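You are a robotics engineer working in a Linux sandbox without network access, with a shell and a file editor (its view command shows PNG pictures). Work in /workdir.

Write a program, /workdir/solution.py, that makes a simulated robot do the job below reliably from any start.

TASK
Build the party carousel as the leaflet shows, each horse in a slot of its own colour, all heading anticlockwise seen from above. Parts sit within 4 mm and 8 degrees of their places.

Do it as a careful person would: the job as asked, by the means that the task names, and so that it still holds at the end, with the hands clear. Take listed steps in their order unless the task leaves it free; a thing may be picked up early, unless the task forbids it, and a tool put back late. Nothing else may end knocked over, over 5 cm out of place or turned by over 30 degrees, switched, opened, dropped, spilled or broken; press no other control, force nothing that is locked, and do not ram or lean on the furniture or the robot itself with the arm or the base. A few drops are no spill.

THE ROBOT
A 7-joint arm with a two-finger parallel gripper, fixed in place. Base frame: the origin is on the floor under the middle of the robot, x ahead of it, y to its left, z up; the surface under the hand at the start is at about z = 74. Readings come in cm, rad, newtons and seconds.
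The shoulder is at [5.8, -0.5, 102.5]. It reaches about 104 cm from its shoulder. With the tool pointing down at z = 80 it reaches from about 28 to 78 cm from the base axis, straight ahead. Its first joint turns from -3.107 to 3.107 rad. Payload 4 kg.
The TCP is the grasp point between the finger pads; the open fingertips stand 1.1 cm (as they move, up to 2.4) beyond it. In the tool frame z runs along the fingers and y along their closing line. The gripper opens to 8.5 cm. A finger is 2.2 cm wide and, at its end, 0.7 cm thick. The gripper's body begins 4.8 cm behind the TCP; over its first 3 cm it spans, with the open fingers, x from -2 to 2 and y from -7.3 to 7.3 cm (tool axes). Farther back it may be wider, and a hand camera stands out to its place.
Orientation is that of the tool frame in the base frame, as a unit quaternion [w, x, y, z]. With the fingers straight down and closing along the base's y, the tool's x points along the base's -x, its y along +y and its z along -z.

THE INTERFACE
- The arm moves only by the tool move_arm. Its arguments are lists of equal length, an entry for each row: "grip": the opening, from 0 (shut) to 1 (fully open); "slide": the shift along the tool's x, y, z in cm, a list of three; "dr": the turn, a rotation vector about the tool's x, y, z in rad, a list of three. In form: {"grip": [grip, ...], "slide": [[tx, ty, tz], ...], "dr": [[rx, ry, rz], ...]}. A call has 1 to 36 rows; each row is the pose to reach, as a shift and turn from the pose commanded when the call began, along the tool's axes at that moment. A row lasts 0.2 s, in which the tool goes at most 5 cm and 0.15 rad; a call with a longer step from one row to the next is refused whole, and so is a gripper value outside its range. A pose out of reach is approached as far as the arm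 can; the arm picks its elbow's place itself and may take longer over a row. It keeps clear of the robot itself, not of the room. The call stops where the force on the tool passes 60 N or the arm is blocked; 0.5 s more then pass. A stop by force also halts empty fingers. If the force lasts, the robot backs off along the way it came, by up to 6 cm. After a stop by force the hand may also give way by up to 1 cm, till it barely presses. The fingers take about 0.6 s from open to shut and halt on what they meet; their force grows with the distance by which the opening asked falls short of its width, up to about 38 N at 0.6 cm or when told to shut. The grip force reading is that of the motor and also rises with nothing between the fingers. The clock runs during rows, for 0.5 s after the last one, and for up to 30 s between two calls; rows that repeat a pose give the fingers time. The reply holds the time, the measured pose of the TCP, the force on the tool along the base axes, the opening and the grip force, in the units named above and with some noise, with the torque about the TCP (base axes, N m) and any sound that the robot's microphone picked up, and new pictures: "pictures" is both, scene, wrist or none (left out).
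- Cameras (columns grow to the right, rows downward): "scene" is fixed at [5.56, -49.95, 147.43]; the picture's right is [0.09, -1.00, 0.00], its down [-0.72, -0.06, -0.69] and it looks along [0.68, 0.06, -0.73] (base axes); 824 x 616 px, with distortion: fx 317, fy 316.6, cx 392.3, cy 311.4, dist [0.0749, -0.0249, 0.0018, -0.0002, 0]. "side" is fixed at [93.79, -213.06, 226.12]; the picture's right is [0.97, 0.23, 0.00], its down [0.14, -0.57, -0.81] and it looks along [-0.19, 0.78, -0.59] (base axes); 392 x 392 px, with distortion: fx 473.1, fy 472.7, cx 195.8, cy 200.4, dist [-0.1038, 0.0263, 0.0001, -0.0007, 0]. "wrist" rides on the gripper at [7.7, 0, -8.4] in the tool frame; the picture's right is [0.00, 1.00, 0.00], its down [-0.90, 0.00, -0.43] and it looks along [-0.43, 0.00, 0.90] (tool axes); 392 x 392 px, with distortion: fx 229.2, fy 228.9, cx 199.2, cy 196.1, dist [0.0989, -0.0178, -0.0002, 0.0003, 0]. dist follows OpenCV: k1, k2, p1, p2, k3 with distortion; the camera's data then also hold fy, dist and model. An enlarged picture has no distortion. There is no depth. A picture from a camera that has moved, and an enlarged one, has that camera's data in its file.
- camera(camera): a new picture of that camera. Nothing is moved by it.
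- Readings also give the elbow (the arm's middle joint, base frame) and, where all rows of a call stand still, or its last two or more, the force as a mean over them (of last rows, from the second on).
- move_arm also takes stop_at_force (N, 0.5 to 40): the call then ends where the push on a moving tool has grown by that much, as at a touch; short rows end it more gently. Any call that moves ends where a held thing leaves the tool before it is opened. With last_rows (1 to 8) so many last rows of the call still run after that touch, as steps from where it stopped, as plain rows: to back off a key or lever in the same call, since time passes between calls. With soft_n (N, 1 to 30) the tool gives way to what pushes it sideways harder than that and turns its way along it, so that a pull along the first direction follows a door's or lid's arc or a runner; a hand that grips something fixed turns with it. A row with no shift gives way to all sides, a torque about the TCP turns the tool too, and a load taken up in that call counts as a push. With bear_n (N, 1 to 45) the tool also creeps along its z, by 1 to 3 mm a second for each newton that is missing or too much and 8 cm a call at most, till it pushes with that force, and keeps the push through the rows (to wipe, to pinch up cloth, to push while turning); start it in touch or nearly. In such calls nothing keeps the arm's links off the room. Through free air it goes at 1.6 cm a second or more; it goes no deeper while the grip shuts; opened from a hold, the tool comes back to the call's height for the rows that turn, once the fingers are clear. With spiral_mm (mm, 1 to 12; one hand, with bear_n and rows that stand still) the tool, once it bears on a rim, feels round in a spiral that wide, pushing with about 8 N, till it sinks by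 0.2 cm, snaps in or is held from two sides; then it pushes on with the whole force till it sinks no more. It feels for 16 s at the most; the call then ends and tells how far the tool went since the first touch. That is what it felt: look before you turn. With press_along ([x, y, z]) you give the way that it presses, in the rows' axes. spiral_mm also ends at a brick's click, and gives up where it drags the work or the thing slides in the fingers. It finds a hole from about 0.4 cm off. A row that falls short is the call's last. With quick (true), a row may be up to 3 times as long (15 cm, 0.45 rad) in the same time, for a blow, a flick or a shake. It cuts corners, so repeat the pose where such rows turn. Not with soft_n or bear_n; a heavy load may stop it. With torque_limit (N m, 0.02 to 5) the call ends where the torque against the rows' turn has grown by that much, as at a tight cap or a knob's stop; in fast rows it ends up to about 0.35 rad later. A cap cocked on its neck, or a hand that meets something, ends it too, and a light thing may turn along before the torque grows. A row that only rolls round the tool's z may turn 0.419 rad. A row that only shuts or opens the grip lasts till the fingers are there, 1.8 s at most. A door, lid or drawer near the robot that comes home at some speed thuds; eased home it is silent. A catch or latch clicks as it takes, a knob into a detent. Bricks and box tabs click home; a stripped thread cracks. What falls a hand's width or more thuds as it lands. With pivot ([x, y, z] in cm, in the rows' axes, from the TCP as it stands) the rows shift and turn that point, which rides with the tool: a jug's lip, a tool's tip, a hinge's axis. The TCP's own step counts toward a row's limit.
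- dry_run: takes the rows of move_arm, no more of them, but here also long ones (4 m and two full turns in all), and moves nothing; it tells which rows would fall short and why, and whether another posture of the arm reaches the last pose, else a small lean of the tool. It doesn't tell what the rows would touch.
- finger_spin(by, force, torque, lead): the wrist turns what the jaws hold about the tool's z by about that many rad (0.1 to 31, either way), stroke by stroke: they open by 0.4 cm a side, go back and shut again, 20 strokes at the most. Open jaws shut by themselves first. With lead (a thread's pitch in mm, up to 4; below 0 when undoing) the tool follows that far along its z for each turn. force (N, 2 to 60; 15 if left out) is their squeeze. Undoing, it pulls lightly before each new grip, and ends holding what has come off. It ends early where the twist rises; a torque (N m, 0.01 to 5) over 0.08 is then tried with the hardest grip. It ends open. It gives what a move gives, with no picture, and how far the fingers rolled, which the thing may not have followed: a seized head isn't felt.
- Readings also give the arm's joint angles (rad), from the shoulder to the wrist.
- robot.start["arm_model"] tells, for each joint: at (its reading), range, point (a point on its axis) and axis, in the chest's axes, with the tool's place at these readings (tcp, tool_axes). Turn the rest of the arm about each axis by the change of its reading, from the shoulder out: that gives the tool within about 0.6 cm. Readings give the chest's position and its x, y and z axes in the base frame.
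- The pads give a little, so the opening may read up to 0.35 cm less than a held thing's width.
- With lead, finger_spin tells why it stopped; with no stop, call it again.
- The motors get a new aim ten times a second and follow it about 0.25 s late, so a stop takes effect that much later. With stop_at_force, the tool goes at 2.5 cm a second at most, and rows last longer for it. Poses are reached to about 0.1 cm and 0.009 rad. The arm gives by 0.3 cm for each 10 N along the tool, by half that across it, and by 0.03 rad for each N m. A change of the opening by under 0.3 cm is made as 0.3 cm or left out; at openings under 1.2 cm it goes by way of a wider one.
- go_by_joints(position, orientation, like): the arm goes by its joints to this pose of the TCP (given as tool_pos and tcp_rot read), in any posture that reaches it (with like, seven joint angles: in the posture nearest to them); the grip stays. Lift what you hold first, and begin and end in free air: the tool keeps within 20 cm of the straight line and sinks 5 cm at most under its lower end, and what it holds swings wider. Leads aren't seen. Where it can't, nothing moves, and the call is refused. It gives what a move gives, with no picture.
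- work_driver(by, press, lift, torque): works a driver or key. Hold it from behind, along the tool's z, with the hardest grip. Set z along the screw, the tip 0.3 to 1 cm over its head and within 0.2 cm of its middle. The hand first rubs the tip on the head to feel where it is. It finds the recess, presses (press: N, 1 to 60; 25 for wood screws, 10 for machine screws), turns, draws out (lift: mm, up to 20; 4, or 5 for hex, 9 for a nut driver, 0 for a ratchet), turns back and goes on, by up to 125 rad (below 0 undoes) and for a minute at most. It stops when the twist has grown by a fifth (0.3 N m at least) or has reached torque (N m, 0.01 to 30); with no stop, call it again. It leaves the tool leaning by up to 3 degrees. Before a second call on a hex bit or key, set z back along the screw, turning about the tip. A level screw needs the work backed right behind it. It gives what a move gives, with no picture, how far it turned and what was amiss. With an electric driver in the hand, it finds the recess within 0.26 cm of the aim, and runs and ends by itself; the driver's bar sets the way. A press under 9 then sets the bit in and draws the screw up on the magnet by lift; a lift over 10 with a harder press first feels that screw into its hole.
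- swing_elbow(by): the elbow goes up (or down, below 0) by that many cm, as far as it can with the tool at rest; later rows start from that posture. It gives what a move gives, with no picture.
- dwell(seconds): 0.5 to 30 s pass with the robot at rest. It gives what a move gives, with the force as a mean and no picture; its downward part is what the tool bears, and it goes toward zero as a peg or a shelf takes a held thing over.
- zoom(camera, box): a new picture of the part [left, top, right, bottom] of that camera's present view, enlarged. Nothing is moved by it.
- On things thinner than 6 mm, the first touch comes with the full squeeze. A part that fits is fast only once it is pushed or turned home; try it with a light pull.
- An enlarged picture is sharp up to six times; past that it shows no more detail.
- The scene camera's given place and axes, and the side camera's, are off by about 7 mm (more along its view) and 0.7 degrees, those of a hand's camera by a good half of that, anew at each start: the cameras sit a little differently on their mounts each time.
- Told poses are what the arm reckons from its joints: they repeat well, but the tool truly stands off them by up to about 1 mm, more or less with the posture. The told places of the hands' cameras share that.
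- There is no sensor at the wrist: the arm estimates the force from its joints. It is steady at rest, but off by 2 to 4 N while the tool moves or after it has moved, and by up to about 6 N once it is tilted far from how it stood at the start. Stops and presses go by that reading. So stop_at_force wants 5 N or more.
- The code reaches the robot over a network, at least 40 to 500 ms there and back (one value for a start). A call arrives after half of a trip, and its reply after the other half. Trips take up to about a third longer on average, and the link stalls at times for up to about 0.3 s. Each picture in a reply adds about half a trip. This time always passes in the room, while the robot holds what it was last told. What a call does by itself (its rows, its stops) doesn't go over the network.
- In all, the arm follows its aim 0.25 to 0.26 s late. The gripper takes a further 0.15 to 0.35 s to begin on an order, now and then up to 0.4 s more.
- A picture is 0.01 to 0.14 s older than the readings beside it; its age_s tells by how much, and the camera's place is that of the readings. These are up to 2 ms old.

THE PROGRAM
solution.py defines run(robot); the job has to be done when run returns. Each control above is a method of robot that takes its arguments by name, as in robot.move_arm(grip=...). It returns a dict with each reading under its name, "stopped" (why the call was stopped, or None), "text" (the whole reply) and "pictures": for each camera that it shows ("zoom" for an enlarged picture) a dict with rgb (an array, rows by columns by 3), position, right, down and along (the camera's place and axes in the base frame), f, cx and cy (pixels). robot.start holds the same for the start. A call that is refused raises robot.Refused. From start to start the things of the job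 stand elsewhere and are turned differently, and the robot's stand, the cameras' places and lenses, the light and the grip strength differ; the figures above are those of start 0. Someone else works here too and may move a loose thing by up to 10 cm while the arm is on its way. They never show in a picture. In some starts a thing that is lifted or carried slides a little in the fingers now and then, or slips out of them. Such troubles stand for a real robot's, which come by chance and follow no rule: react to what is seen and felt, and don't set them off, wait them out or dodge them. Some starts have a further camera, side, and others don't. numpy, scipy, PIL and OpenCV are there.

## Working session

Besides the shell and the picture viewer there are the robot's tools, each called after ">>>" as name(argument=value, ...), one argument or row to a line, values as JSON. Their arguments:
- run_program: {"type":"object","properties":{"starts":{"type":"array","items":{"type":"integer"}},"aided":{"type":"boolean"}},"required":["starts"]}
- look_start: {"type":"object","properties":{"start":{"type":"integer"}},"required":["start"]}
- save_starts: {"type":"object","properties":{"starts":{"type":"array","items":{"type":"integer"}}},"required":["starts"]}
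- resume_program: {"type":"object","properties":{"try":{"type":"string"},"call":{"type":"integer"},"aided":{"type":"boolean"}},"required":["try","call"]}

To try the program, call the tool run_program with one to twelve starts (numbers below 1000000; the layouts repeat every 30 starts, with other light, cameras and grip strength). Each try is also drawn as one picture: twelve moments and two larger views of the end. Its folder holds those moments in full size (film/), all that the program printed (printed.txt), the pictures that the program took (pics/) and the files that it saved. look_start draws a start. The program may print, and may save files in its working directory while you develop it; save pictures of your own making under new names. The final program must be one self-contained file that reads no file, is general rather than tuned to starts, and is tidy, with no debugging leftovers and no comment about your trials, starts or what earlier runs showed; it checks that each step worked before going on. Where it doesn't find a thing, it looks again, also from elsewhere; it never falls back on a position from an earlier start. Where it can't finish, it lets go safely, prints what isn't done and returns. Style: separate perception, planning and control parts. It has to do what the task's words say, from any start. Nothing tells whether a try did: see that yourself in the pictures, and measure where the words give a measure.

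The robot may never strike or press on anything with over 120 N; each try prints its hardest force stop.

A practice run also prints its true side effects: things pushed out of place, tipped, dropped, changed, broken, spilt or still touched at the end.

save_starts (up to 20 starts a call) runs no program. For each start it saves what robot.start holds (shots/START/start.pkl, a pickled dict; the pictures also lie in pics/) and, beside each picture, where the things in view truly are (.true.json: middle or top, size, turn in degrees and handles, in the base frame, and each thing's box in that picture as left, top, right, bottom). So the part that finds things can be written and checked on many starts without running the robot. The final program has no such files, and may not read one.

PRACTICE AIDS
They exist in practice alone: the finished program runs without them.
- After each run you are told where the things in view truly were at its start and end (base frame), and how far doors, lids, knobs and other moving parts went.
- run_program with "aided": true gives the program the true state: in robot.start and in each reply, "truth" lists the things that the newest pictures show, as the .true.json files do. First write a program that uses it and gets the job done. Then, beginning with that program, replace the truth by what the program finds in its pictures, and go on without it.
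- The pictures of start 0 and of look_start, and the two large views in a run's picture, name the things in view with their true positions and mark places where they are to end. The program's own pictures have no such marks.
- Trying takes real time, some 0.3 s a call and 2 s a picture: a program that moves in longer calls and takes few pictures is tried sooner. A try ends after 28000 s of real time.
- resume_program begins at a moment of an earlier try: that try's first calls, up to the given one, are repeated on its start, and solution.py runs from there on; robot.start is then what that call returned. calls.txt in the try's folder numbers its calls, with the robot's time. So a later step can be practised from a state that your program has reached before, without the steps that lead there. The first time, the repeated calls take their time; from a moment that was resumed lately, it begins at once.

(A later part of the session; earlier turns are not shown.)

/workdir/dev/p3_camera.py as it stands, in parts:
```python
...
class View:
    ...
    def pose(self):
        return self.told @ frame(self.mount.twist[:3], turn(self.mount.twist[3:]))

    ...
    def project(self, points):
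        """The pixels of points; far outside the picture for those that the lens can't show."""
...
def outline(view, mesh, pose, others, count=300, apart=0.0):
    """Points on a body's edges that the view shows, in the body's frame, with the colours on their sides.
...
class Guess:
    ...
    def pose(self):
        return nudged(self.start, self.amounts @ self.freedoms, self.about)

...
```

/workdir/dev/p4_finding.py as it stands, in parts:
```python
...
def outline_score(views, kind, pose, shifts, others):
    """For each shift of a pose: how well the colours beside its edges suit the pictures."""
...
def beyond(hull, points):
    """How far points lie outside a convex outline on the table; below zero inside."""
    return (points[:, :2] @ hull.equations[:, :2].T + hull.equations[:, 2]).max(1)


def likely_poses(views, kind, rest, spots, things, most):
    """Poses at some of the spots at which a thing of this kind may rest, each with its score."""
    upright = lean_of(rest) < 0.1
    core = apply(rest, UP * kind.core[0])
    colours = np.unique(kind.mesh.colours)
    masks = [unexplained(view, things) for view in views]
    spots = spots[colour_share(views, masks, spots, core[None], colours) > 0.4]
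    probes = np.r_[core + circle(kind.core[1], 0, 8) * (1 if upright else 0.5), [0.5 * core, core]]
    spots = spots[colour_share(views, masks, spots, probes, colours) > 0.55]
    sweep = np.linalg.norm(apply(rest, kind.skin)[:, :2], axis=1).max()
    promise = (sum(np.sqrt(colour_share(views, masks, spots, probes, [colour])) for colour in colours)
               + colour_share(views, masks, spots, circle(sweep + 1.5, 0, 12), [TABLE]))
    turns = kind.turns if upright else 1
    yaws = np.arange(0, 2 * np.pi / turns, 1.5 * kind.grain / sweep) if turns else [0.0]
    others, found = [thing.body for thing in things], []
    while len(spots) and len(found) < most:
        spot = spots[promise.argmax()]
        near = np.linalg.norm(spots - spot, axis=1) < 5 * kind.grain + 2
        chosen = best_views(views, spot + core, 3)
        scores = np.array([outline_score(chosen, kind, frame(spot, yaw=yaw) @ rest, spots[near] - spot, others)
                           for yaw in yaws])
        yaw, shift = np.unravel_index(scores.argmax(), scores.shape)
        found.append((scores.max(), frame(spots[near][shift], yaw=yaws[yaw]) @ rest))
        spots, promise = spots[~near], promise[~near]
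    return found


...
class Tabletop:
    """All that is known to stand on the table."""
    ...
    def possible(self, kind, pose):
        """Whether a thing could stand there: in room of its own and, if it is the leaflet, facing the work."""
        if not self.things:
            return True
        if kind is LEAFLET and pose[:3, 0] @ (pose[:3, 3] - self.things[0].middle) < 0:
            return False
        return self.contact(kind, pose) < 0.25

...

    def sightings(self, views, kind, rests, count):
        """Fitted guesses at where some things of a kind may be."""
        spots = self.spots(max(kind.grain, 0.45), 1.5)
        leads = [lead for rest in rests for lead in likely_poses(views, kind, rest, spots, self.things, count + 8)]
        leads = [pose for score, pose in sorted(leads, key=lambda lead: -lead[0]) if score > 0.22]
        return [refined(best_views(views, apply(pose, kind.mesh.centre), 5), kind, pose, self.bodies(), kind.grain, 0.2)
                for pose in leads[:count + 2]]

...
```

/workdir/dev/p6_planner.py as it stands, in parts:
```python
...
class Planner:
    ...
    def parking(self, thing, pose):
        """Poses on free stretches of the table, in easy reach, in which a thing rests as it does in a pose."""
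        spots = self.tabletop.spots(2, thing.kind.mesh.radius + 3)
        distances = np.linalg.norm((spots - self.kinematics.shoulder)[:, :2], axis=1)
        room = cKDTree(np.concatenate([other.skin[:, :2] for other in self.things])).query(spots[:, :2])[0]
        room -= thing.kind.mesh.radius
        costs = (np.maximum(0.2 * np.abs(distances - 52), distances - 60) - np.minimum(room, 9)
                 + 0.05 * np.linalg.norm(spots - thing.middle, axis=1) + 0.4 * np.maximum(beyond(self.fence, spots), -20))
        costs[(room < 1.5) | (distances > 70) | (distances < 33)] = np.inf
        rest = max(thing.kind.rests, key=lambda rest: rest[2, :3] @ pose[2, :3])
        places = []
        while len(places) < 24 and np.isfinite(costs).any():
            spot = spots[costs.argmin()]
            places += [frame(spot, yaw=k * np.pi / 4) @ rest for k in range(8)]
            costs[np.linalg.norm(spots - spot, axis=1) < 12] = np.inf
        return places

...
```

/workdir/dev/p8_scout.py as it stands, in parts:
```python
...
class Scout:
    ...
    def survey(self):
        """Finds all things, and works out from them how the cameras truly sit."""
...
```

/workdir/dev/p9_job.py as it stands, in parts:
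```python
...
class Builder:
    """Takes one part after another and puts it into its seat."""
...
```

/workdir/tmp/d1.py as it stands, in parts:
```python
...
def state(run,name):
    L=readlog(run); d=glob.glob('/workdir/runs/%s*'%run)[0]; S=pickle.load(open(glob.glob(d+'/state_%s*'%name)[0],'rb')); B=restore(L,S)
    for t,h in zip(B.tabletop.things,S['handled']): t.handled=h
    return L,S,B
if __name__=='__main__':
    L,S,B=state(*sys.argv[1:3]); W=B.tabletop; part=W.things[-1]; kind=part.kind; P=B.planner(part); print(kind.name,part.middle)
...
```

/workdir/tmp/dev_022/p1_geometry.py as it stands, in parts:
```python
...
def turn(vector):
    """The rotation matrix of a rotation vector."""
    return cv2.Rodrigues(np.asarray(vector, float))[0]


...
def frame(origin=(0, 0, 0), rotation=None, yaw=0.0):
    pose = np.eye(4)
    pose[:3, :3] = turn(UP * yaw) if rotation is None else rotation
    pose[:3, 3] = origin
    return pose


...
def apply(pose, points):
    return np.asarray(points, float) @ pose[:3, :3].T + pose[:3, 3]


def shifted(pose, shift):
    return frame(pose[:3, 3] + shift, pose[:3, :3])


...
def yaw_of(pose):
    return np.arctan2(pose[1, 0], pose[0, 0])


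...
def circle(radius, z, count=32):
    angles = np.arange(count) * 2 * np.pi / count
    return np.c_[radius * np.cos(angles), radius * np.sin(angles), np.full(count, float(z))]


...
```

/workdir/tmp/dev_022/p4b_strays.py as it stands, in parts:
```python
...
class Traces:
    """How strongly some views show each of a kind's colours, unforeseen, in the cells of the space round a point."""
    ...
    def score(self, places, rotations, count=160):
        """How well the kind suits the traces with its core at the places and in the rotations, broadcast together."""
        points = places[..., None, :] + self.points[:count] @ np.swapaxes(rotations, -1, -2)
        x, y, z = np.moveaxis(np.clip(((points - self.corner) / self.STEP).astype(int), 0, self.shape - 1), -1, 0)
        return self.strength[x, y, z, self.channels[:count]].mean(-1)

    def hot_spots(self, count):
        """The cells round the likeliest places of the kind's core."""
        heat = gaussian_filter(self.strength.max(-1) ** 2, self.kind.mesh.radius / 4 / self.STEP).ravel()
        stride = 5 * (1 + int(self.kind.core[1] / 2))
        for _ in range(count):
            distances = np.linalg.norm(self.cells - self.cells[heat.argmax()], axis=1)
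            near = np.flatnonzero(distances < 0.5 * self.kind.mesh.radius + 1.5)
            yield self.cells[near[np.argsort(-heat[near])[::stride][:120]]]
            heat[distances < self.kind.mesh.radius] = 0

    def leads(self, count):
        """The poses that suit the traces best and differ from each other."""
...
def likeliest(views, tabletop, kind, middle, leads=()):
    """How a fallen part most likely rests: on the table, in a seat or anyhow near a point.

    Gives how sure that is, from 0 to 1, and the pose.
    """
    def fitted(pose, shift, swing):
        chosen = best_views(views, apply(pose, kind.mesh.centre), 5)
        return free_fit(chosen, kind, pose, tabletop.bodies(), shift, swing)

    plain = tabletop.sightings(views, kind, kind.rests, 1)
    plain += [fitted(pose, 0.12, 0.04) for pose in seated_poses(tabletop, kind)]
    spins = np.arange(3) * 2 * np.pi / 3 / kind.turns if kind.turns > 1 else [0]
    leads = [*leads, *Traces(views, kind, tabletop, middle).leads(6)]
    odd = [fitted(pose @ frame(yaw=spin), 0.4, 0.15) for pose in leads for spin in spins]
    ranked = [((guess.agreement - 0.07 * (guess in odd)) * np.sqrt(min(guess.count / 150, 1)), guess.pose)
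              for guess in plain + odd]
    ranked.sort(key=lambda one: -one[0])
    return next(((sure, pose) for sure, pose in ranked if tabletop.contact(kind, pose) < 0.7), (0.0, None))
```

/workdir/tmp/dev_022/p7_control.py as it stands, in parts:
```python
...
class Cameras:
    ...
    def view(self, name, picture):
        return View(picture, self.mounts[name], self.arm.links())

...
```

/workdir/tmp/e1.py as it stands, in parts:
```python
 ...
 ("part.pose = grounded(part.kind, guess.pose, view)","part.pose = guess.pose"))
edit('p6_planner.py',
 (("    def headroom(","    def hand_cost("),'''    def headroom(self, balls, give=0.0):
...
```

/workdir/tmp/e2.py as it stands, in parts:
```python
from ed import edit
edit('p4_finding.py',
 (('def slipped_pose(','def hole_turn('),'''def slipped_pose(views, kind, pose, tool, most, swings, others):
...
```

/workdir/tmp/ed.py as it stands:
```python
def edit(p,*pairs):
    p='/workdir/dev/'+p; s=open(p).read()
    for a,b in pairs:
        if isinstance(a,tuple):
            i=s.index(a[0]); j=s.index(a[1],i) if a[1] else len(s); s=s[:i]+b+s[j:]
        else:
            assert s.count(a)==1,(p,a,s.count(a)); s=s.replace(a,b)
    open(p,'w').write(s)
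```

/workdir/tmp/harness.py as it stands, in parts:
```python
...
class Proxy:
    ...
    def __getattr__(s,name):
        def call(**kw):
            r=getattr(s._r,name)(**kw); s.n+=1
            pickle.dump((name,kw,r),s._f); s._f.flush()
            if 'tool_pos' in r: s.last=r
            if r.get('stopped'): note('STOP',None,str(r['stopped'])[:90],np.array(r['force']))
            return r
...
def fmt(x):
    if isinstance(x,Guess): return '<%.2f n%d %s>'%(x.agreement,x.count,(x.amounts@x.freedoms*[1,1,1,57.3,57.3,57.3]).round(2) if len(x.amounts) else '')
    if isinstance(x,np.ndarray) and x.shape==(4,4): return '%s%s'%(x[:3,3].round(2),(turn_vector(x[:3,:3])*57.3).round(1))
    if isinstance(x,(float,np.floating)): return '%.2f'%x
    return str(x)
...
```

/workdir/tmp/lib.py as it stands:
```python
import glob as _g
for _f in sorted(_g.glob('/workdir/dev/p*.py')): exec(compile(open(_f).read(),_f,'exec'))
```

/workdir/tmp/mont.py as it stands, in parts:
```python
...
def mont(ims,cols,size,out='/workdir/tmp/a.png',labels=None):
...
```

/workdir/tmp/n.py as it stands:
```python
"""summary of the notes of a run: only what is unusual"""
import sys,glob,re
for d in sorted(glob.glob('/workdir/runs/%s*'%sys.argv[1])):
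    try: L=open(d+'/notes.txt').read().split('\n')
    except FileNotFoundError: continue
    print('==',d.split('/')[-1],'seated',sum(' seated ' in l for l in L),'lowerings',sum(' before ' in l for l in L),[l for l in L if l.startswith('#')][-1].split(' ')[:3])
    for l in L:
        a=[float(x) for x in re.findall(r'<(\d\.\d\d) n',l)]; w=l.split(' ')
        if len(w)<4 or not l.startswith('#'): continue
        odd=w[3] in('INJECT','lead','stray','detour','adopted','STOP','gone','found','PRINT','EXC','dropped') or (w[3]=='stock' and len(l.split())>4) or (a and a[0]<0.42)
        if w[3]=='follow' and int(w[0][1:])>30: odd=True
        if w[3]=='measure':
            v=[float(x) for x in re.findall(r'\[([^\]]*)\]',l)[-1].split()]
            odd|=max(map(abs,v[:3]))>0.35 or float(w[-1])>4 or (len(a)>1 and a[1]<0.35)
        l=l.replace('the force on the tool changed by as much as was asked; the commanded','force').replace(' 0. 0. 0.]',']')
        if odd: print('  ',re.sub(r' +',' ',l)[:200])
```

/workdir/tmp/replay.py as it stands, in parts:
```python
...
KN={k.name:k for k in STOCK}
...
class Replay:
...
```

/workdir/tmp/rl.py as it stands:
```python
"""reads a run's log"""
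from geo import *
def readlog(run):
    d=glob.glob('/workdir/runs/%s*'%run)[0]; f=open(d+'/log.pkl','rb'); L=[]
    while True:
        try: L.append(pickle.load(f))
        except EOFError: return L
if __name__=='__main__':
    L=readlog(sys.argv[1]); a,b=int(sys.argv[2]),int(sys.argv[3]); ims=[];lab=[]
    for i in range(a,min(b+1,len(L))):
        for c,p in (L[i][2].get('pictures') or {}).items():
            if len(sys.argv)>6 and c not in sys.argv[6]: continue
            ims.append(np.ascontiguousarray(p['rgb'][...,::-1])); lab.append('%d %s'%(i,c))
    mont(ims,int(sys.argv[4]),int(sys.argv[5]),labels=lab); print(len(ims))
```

```bash
cd /workdir/tmp; python3 n.py 023_start113 | grep -v "found\|lead" | cut -c1-150 | tail -12;  python3 n.py 023_start115 | grep -v "found\|lead" | cut -c1-150 | tail -22; python3 rl.py 023_start111 191 200 3 520 wrist,zoom
```

```text
   #150 t346 c31 PRINT Setback: the blue horse slipped out of the fingers.
   #327 t974 c307 stray blue horse 0.76 [30.37 37.22 77.09][ 93.3 -36.9 -5.8]
   #335 t1025 c332 detour blue horse True None 1.40 0.31
   #339 t1038 c332 PRINT Setback: the blue horse first had to be put where it can be taken.
   #355 t1087 c352 stray blue horse 0.76 [ 4.95 57.48 74.31][90.2 0.1 0.3]
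   #364 t1129 c363 PRINT Setback: the fingers did not close properly on the blue horse.
   #382 t1181 c386 stray blue horse 0.83 [11.33 57.23 74.31][90.2 -0.5 -0.4]
   #390 t1224 c398 detour blue horse False None 0.74 0.00
   #406 t1250 c398 PRINT Setback: the blue horse first had to be put where it can be taken.
   #415 t1271 c400 detour blue horse False rack 0.74 0.91
   #430 t1298 c400 PRINT Setback: the blue horse first had to be put where it can be taken.
   #479 t1399 c403 PRINT The carousel is built.
== 023_start115 seated 8 lowerings 9 ['#349', 't849', 'c209']
   #95 t206 c23 INJECT 15 23
   #95 t206 c23 dropped green horse [45.33 21.21 85.35][ 0.2 0.2 -106.3] 0.00
   #95 t206 c23 PRINT Setback: the green horse slipped out of the fingers.
   #115 t260 c54 stray green horse 0.65 [42.66 22.83 74.7 ][ 78.9 -56.8 -79.3]
   #129 t324 c84 detour green horse True None 0.80 0.36
   #133 t336 c84 PRINT Setback: the green horse first had to be put where it can be taken.
   #153 t389 c112 stray green horse 0.65 [65.82 33.88 74.45][ 69.5 -69.5 -69.6]
   #162 t435 c127 PRINT Setback: the fingers did not close properly on the green horse.
   #182 t490 c156 stray green horse 0.65 [65.71 32.84 74.42][ 70.1 -68.4 -68.6]
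   #192 t540 c171 detour green horse False None 0.74 0.17
   #207 t560 c171 PRINT Setback: the green horse first had to be put where it can be taken.
   #217 t586 c174 detour green horse False rack 0.74 0.92
   #230 t608 c174 PRINT Setback: the green horse first had to be put where it can be taken.
   #304 t734 c179 INJECT 4 34
   #304 t734 c179 dropped green horse [36. 27.42 94.49][ -0.2 -0.1 -40.6] 0.00
   #304 t734 c179 PRINT Setback: the green horse slipped out of the fingers.
   #324 t784 c207 stray green horse 0.54 [36. 27.57 74.88][ 2.9 7. -41.2]
   #349 t849 c209 PRINT The carousel is built.
5
```

View /workdir/tmp/a.png

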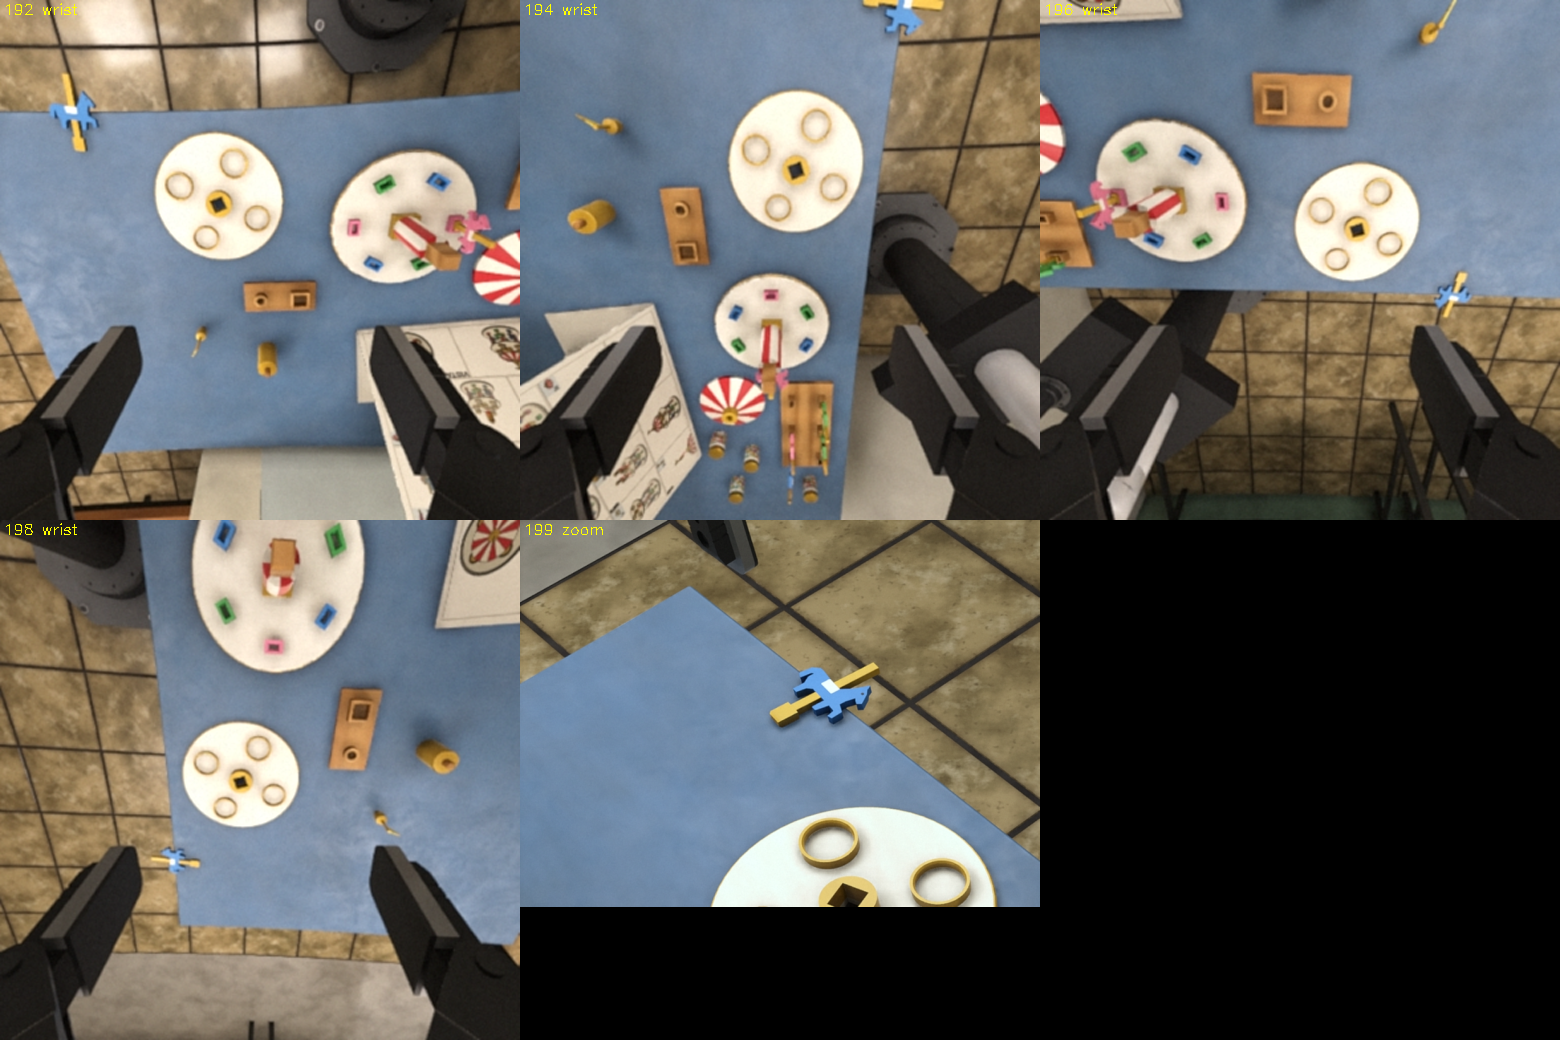

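```bash
cd /workdir/tmp; python3 rl.py 023_start113 151 160 3 520 wrist,zoom
```

```text
5
```

View /workdir/tmp/a.png

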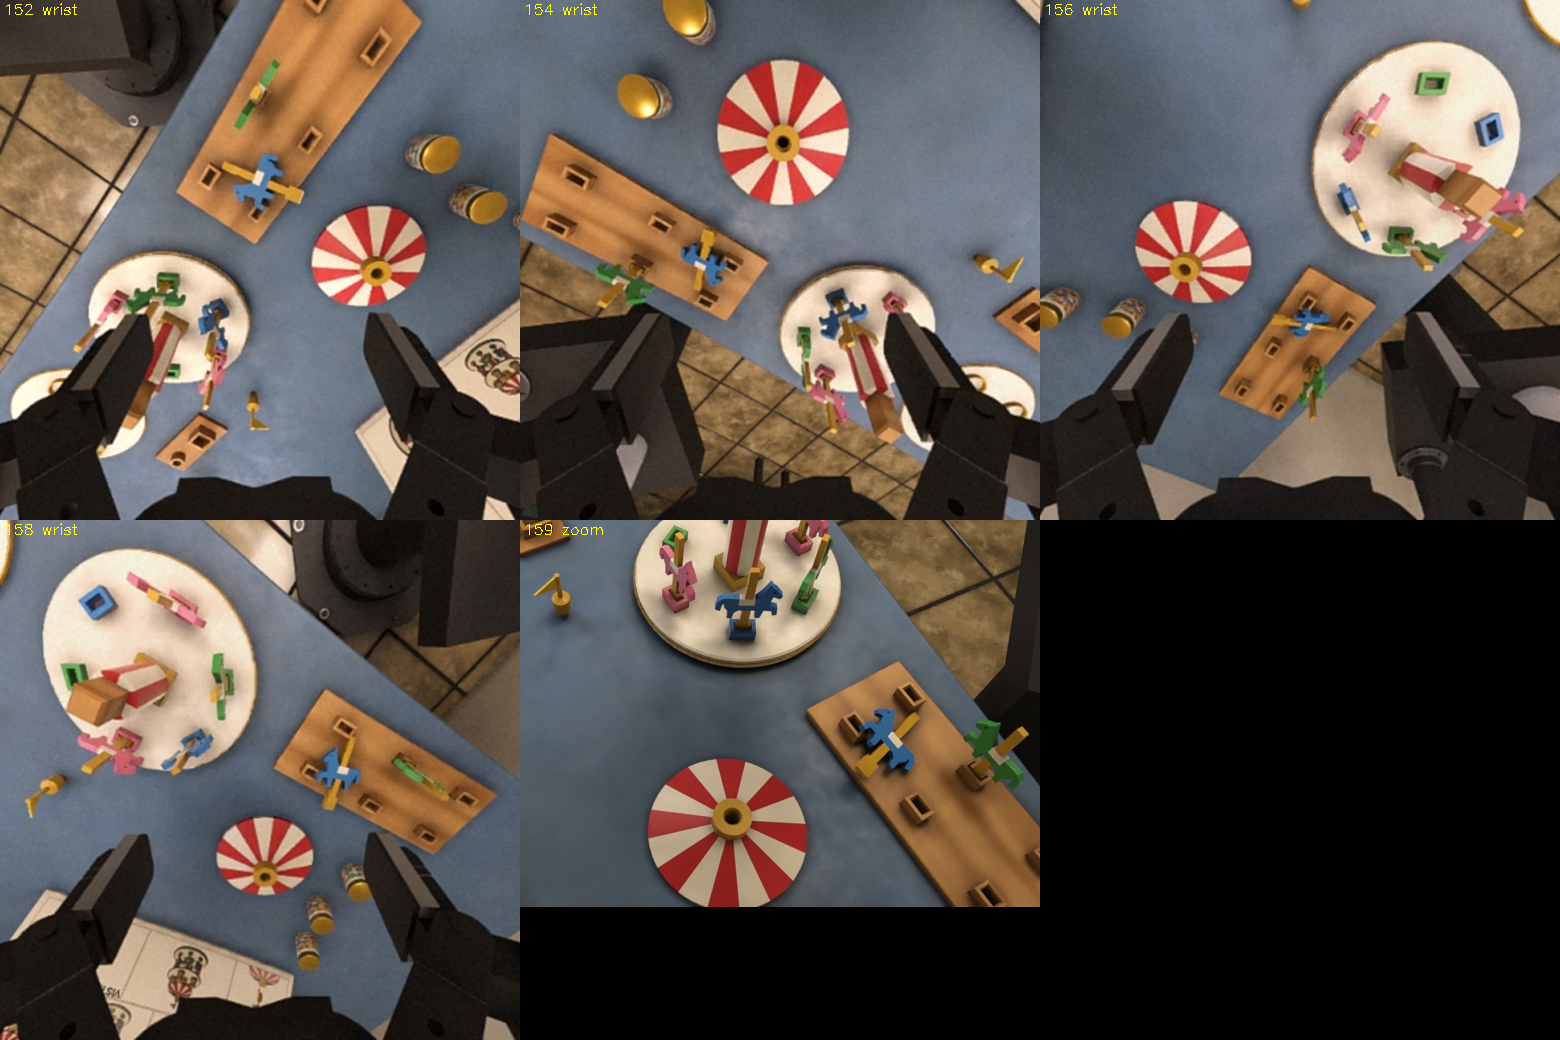

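```bash
cd /workdir/tmp; cat > d4.py <<'EOF'
from d1 import *
import harness,time
def views_of(B,L,a,b):
    V=[]
    for i in range(a,b+1):
        if 'tool_pos' in L[i][2]: B.arm.reading=L[i][2]
        for c,p in (L[i][2].get('pictures') or {}).items(): V.append(B.cameras.view(L[i][1]['camera'],p))
    return V
if __name__=='__main__':
    L,S,B=state(sys.argv[1],sys.argv[2]); V=views_of(B,L,int(sys.argv[3]),int(sys.argv[4])); W=B.tabletop; kind=KN[sys.argv[5]]; mid=np.array(eval(sys.argv[6]))
    print([t.kind.name for t in W.things],B.cameras.mounts['wrist'].white)
    T=Traces(V,kind,W,mid)
    for c in T.hot_spots(5): print('hot',c[0])
    for p in T.leads(6): print(harness.fmt(p),T.score(apply(p,T.anchor),p[:3,:3]))
    if len(sys.argv)>7:
        q=eval(sys.argv[7]); p=frame(q[:3],turn(np.radians(q[3:]))); print('true',T.score(apply(p,T.anchor),p[:3,:3]))
    lib.NOTE=lambda *a:0; print(*map(harness.fmt,likeliest(V,W,kind,mid)))
    im=T.strength.max(2); ims=[cv2.resize((np.clip(im[...,k],0,1)*255).astype(np.uint8),(432,432),interpolation=0)[...,None].repeat(3,2) for k in range(im.shape[-1])]
    mont(ims,3,432)
EOF
OMP_NUM_THREADS=1 python3 d4.py 023_start113 150_ 151 160 "blue horse" "(37.7,32,74)" "(30.37,37.22,77.09,93.3,-36.9,-5.8)"
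```

```text
['base', 'canopy', 'deck', 'holder', 'rack', 'green horse', 'green horse', 'pink horse', 'blue horse', 'pink horse', 'column', 'post', 'flag', 'jar', 'jar', 'jar', 'jar'] (np.float64(1.1380753442645073), np.float64(1.0), np.float64(0.8783761607122051))
hot [60.95 56.25 78.75]
hot [58.45 56.75 82.75]
hot [57.45 57.25 75.75]
hot [62.45 56.25 74.25]
hot [28.95 32.75 76.75]
[51.82 57.54 82.54][96.1 73.3 70. ] 0.21429749
[51.73 57.63 82.33][102.3  51.9  85.7] 0.21273884
[51.64 57.6  82.36][-82.3  80.4 -61.7] 0.21145196
[51.72 55.79 83.3 ][ 57.8 110.   59.8] 0.21104869
[51.48 57.64 82.42][-122.6   36.4 -108.1] 0.21102476
[51.54 57.8  82.3 ][133.8  -3.8 108.6] 0.21054451
true 0.54907864
0.06 [27.5  27.51 74.97][  0.1   0.5 -40.5]
```

View /workdir/tmp/a.png

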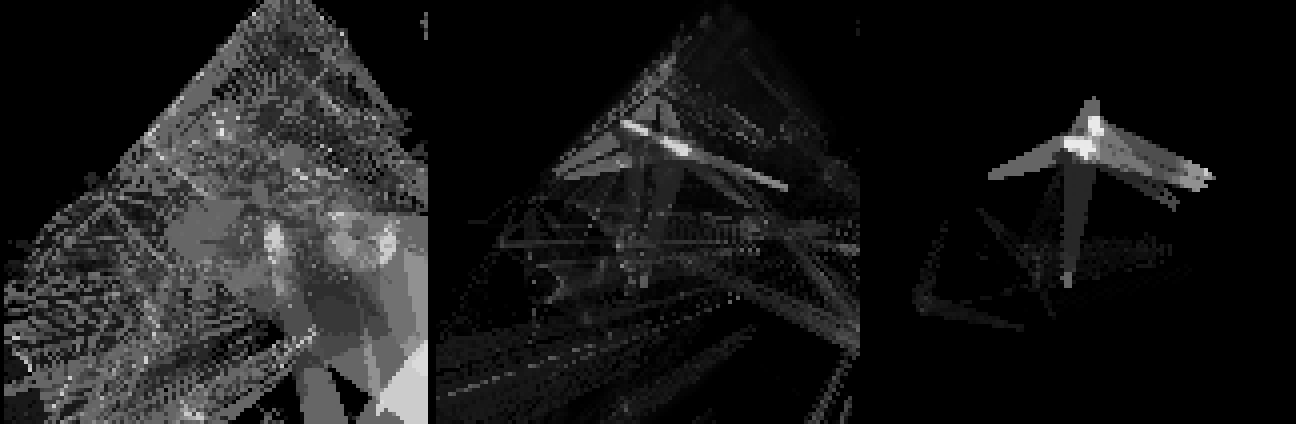

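```bash
cd /workdir/tmp; python3 - <<'EOF'
from ed import edit
edit('p4b_strays.py',
 ("        heat = gaussian_filter(self.strength.max(-1) ** 2, self.kind.mesh.radius / 4 / self.STEP).ravel()\n",
  "        blur = [self.kind.mesh.radius / 4 / self.STEP] * 3 + [0]\n        heat = (np.sqrt(gaussian_filter(self.strength ** 2, blur)) @ np.bincount(self.channels)).ravel()\n"),
 ("tabletop.sightings(views, kind, kind.rests, 1)","tabletop.sightings(views, kind, kind.rests, 1, -0.5)"))
edit('p4_finding.py',
 ('''    def sightings(self, views, kind, rests, count):
        """Fitted guesses at where some things of a kind may be."""
        spots = self.spots(max(kind.grain, 0.45), 1.5)''','''    def sightings(self, views, kind, rests, count, margin=1.5):
        """Fitted guesses at where some things of a kind may be."""
        spots = self.spots(max(kind.grain, 0.45), margin)'''))
edit('p6_planner.py',
 ('''        costs = (np.maximum(0.2 * np.abs(distances - 52), distances - 60) - np.minimum(room, 9)
                 + 0.05 * np.linalg.norm(spots - thing.middle, axis=1) + 0.4 * np.maximum(beyond(self.fence, spots), -20))''',
  '''        costs = (np.maximum(0.2 * np.abs(distances - 52), distances - 60) - np.minimum(room, 9)
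                 + 0.05 * np.linalg.norm(spots - thing.middle, axis=1) + 0.4 * np.maximum(beyond(self.fence, spots), -20)
                 + np.maximum(beyond(self.tabletop.edge, spots), -15))'''))
EOF
OMP_NUM_THREADS=1 python3 d4.py 023_start113 150_ 151 160 "blue horse" "(37.7,32,74)"; cat s3.py; python3 rl.py 023_start113 0 31 4 450 scene; head -5 ../runs/023_start113/notes.txt | cut -c1-200
```

```text
['base', 'canopy', 'deck', 'holder', 'rack', 'green horse', 'green horse', 'pink horse', 'blue horse', 'pink horse', 'column', 'post', 'flag', 'jar', 'jar', 'jar', 'jar'] (np.float64(1.1380753442645073), np.float64(1.0), np.float64(0.8783761607122051))
hot [28.95 33.25 76.75]
hot [33.45 45.75 98.25]
hot [29.95 35.75 80.75]
hot [60.95 55.75 79.75]
hot [30.95 27.25 88.25]
[30.44 36.92 77.02][ 94.6 -34.  -10.9] 0.58524525
[30.09 37.25 77.11][  63.4  116.3 -114.8] 0.5258781
[30.61 36.91 76.03][ 93.8  -7.3 -37.4] 0.5027818
[30.01 37.   77.83][ -52.  -132.2  102.1] 0.48763973
[30.3  36.9  79.01][ 76.4 133.9 -92.4] 0.48127326
[30.53 37.24 77.29][101.    7.8 -45.3] 0.47966495
0.74 [30.37 37.21 77.09][ 93.5 -36.3  -6.4]
from s1 import *
from dr import TN
if __name__=='__main__':
  for k in eval(sys.argv[1]):
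    S,B,V=sample(k); t=S['truth']; kind=KN[S['kind']]; W=B.tabletop
    V=[v for v in V if v.name!='scene' or V[-1].name!='zoom' or 1]
    real=[u for u in S['all'] if u['name']==TN.get(kind.name,kind.name) and all(np.linalg.norm(o.middle-u['centre'])>1 for o in W.of_kind(kind))]
    t0=time.time(); P,O=likeliest(V,W,kind,S['from_'][:3,3]); t1=time.time()
    def e(g):
        if not real: return '%.2f:--'%g.agreement
        c=apply(g.pose,kind.mesh.centre); u=min(real,key=lambda u:np.linalg.norm(c-u['centre'])); d=np.linalg.norm(c-u['centre']); a=abs(lean_of(g.pose)*57.3-u.get('tilt',0))
        return '%.2f/%d:%s'%(g.agreement,g.count,'ok' if d<(0.45 if kind is not FLAG else 1.2) and a<7 else '%.1f/%d'%(d,a))
    srt=lambda G:sorted(G,key=lambda g:-g.agreement)
    print(k,kind.name[:6],'|',' '.join(map(e,srt(P)[:2])),'|',' '.join(map(e,srt(O)[:3])),'| %.0f'%(t1-t0),flush=True)
6
#31 t108 c24 follow base <0.80 n194 [ 0.01  0.05 -0.    0.    0.    0.14]> [46.63 18.87 74.01][ 0.   0.  49.1] [46.64 18.92 74.  ][ 0.   0.  49.2]
#31 t108 c24 stock  leaflet
#33 t116 c24 inspect column <0.76 n158 [ 0.04 -0.04  0.    0.    0.    0.69]>
#36 t119 c25 last column <0.76 n159 [-0.   -0.01  0.    0.    0.   -0.01]>
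#38 t126 c25 grip column 2.00 [63.29 39.33 74.  ][ 0.   0.  65.1] [63.19 39.13 87.18][-148.1  -94.6   -9.7]
```

View /workdir/tmp/a.png

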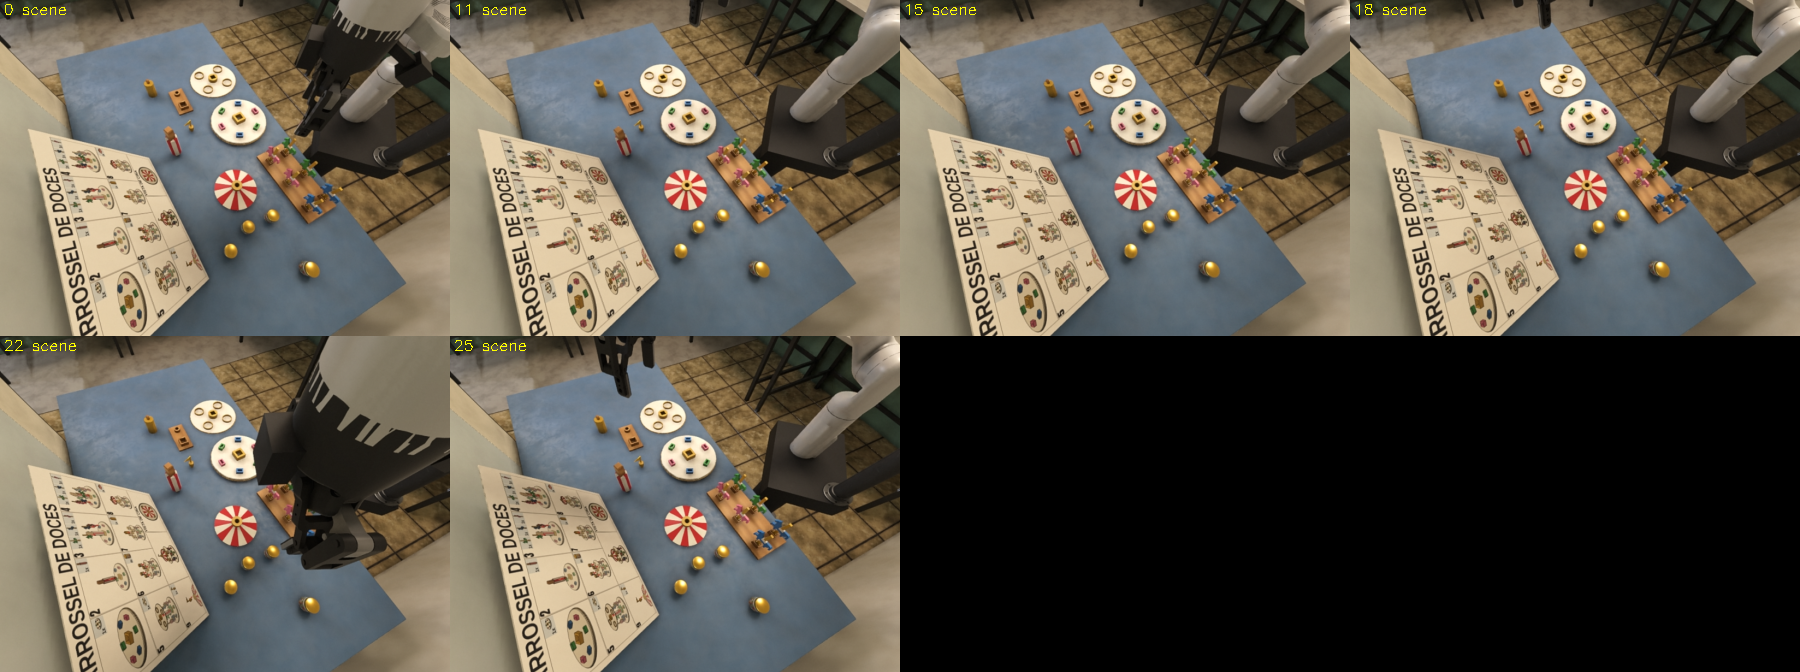

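```bash
cd /workdir/tmp; cat > d5.py <<'EOF'
from d4 import *
L=readlog(sys.argv[1]); R=Replay(L); B=Builder(R); lib.NOTE=lambda *a:0
s0=Tabletop.sightings; G=[]
def s(W,views,kind,*a):
    r=s0(W,views,kind,*a)
    if kind is LEAFLET:
        print(R.n,len(views),[(harness.fmt(g.pose),'%.2f'%g.agreement,g.count,W.possible(kind,g.pose)) for g in r]); G.append((views,r))
        print('   leads',[(round(s,2),p[:2,3].round(0),round(yaw_of(p)*57.3)) for s,p in likely_poses(views,kind,np.eye(4),W.spots(2,1.5),W.things,9)])
    return r
Tabletop.sightings=s
try: B.scout.survey()
except End as e: print(e)
print(B.tabletop.edge.points[B.tabletop.edge.vertices].round(0).tolist())
EOF
OMP_NUM_THREADS=1 python3 d5.py 023_start113; grep -c "stock  *leaflet" ../runs/*/notes.txt | grep -v ":0"
```

```text
11 5 [('[64.54 65.81 74.  ][  -0.    -0.  -129.5]', '0.36', 374, False), ('[59.72 62.9  74.  ][ 0.   0.  53.7]', '0.17', 255, np.True_), ('[59.06 70.34 74.  ][  -0.    -0.  -129.5]', '0.39', 326, False)]
   leads [(np.float64(0.17), array([89.,  5.]), -119), (np.float64(0.14), array([97., -7.]), 14), (np.float64(0.26), array([23., 61.]), 57), (np.float64(0.2), array([109.,  17.]), 114), (np.float64(0.43), array([59., 63.]), 50), (np.float64(0.18), array([ 87., -13.]), -133), (np.float64(0.53), array([65., 65.]), -133), (np.float64(0.39), array([59., 71.]), -126), (np.float64(0.27), array([37., 49.]), 21)]
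15 2 [('[51.29 68.52 74.  ][ 0.   0.  50.4]', '0.14', 137, np.True_), ('[37.01 29.13 74.  ][ 0.  0. 34.]', '0.09', 102, False), ('[59.49 62.43 74.  ][ 0.   0.  55.3]', '0.18', 176, np.True_)]
   leads [(np.float64(0.34), array([97., 13.]), 121), (np.float64(0.2), array([89., -7.]), -126), (np.float64(0.49), array([37., 29.]), 35), (np.float64(0.18), array([113.,  11.]), 21), (np.float64(0.45), array([59., 63.]), 57), (np.float64(0.22), array([59., 43.]), 135), (np.float64(0.28), array([ 77., -17.]), -133), (np.float64(0.38), array([79., 57.]), -112), (np.float64(0.49), array([51., 69.]), 50)]
18 3 [('[59.62 62.7  74.  ][ 0.   0.  54.4]', '0.22', 175, np.True_), ('[36.48 29.76 74.  ][ 0.  0. 34.]', '0.12', 124, False), ('[ 71.11 -13.9   74.  ][  -0.   -0. -161.]', '0.07', 83, False)]
   leads [(np.float64(0.34), array([97., 13.]), 121), (np.float64(0.25), array([57., 17.]), 57), (np.float64(0.24), array([97., -9.]), -97), (np.float64(0.49), array([37., 29.]), 35), (np.float64(0.51), array([59., 63.]), 50), (np.float64(0.31), array([ 83., -15.]), -112), (np.float64(0.28), array([61., 45.]), 135), (np.float64(0.36), array([ 71., -13.]), -161), (np.float64(0.26), array([121.,   5.]), -12)]
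22 4 [('[67.24 61.38 74.  ][  -0.    -0.  -137.2]', '0.10', 535, False), ('[97.23 12.33 74.  ][  0.    0.  119.5]', '0.05', 245, False), ('[ 76.76 -16.08  74.  ][  -0.   -0. -131.]', '0.07', 122, np.True_)]
   leads [(np.float64(0.35), array([97., 13.]), 121), (np.float64(0.24), array([57., 17.]), -147), (np.float64(0.25), array([ 7., 61.]), 170), (np.float64(0.0), array([39., 11.]), 0), (np.float64(0.26), array([ 85., -13.]), -105), (np.float64(0.18), array([113.,  11.]), 21), (np.float64(0.0), array([11., 41.]), 0), (np.float64(0.45), array([67., 61.]), -140), (np.float64(0.28), array([ 77., -17.]), -133)]
25 5 [('[62.84 67.24 74.  ][  -0.    -0.  -129.6]', '0.44', 506, False), ('[36.43 30.34 74.  ][ 0.  0. 35.]', '0.07', 183, False), ('[52.68 13.88 74.  ][  -0.    -0.  -139.1]', '0.04', 257, False)]
   leads [(np.float64(0.22), array([103.,  11.]), 128), (np.float64(0.22), array([ 87., -15.]), -140), (np.float64(0.43), array([53., 15.]), -140), (np.float64(0.2), array([15., 69.]), 21), (np.float64(0.17), array([113.,   9.]), -27), (np.float64(0.48), array([37., 31.]), 35), (np.float64(0.56), array([63., 67.]), -133), (np.float64(0.3), array([47., 71.]), 0), (np.float64(0.39), array([ 71., -15.]), -161)]
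[[28.0, 91.0], [-7.0, 56.0], [-7.0, 54.0], [19.0, 27.0], [49.0, -3.0], [78.0, -30.0], [80.0, -31.0], [84.0, -31.0], [112.0, -7.0], [126.0, 7.0], [129.0, 13.0], [129.0, 17.0], [126.0, 21.0], [94.0, 53.0], [44.0, 102.0], [41.0, 102.0], [35.0, 97.0]]
../runs/014_start13/notes.txt:1
../runs/023_start113/notes.txt:1
```

```bash
cd /workdir/tmp; python3 - <<'EOF'
from ed import edit
edit('p4_finding.py',
 ('''        scores = np.array([outline_score(chosen, kind, frame(spot, yaw=yaw) @ rest, spots[near] - spot, others)
                           for yaw in yaws])
        yaw, shift = np.unravel_index(scores.argmax(), scores.shape)
        found.append((scores.max(), frame(spots[near][shift], yaw=yaws[yaw]) @ rest))
''','''        poses = [frame(spot, yaw=yaw) @ rest for yaw in yaws]
        if kind is LEAFLET:    # it faces the work
            poses = [pose for pose in poses if pose[:3, 0] @ (spot - things[0].middle) >= 0]
        scores = np.array([outline_score(chosen, kind, pose, spots[near] - spot, others) for pose in poses])
        best, shift = np.unravel_index(scores.argmax(), scores.shape)
        found.append((scores.max(), shifted(poses[best], spots[near][shift] - spot)))
'''))
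EOF
OMP_NUM_THREADS=1 python3 d5.py 023_start113 | cut -c1-400; cat >> d5.py <<'EOF'
views,r=G[0]; g=max(r,key=lambda g:g.agreement); ims=[]
for v in views:
    im=np.ascontiguousarray(v.rgb[...,::-1].astype(np.uint8)); ln=outline(v,g.mesh,g.pose,[],600)
    for p in v.project(apply(g.pose,ln.points)): cv2.circle(im,tuple(np.rint(p).astype(int).tolist()),1,(0,255,0),-1)
    ims.append(im)
mont(ims,3,560)
EOF
OMP_NUM_THREADS=1 python3 d5.py 023_start113 >/dev/null
```

```text
11 5 [('[59.72 62.9  74.  ][ 0.   0.  53.7]', '0.17', 255, np.True_), ('[66.31 58.51 74.  ][ 0.   0.  50.4]', '0.17', 303, np.True_), ('[51.19 72.93 74.  ][  0.    0.  162.3]', '0.07', 83, np.True_)]
   leads [(np.float64(0.17), array([83., -5.]), 28), (np.float64(0.14), array([97., -7.]), 14), (np.float64(0.26), array([23., 61.]), 57), (np.float64(0.13), array([103.,  13.]), 0), (np.float64(0.43), array([59., 63.]), 50), (np.float64(0.17), array([87., -7.]), -90), (np.float64(0.42), array([67., 59.]), 50), (np.float64(0.36), array([51., 73.]), 163), (np.float64(0.27), array([37., 49.]), 21)]
15 2 [('[51.29 68.52 74.  ][ 0.   0.  50.4]', '0.14', 137, np.True_), ('[59.49 62.43 74.  ][ 0.   0.  55.3]', '0.18', 176, np.True_), ('[37.46 29.05 74.  ][ 0.   0.  77.7]', '0.06', 198, np.True_)]
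   leads [(np.float64(0.17), array([105.,  15.]), 7), (np.float64(0.13), array([95., -7.]), 21), (np.float64(0.34), array([37., 29.]), 78), (np.float64(0.18), array([113.,  11.]), 21), (np.float64(0.45), array([59., 63.]), 57), (np.float64(0.22), array([59., 43.]), 135), (np.float64(0.24), array([ 81., -19.]), -119), (np.float64(0.29), array([79., 51.]), 99), (np.float64(0.49), array([51., 69.]), 
18 3 [('[59.62 62.7  74.  ][ 0.   0.  54.4]', '0.22', 175, np.True_), ('[37.5  29.05 74.  ][ 0.   0.  77.7]', '0.07', 199, np.True_), ('[ 82.55 -14.76  74.  ][  -0.    -0.  -110.4]', '0.06', 118, np.True_)]
   leads [(np.float64(0.17), array([105.,  15.]), 7), (np.float64(0.25), array([57., 17.]), 57), (np.float64(0.24), array([97., -9.]), -97), (np.float64(0.34), array([37., 29.]), 78), (np.float64(0.51), array([59., 63.]), 50), (np.float64(0.31), array([ 83., -15.]), -112), (np.float64(0.28), array([61., 45.]), 135), (np.float64(0.24), array([ 81., -19.]), -119), (np.float64(0.26), array([121.,   5
22 4 [('[66.55 58.57 74.  ][ 0.   0.  50.6]', '0.19', 421, np.True_), ('[ 85.34 -13.08  74.  ][  -0.    -0.  -100.7]', '0.04', 115, np.True_), ('[ 6.65 61.34 74.  ][  0.    0.  168.2]', '0.02', 55, np.True_)]
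   leads [(np.float64(0.17), array([101.,  13.]), -5), (np.float64(0.2), array([57., 17.]), 57), (np.float64(0.25), array([ 7., 61.]), 170), (np.float64(0.0), array([39., 11.]), 149), (np.float64(0.26), array([ 85., -13.]), -105), (np.float64(0.18), array([113.,  11.]), 21), (np.float64(0.0), array([11., 41.]), 57), (np.float64(0.37), array([67., 59.]), 50), (np.float64(0.24), array([ 81., -19.]),
25 5 [('[59.68 62.93 74.  ][ 0.   0.  53.6]', '0.22', 247, np.True_), ('[37.15 30.94 74.  ][ 0.   0.  41.8]', '0.06', 218, np.True_), ('[ 81. -19.  74.][  -0.    -0.  -118.8]', '0.00', 0, np.True_)]
   leads [(np.float64(0.18), array([101.,  11.]), -55), (np.float64(0.22), array([101., -11.]), -90), (np.float64(0.29), array([53., 15.]), 35), (np.float64(0.2), array([ 5., 63.]), -176), (np.float64(0.17), array([113.,   9.]), -27), (np.float64(0.42), array([37., 31.]), 43), (np.float64(0.5), array([59., 63.]), 50), (np.float64(0.29), array([47., 69.]), 21), (np.float64(0.32), array([ 81., -19.]
[[28.0, 91.0], [-7.0, 56.0], [-7.0, 54.0], [19.0, 27.0], [49.0, -3.0], [78.0, -30.0], [80.0, -31.0], [84.0, -31.0], [112.0, -7.0], [126.0, 7.0], [129.0, 13.0], [129.0, 17.0], [126.0, 21.0], [94.0, 53.0], [44.0, 102.0], [41.0, 102.0], [35.0, 97.0]]
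```

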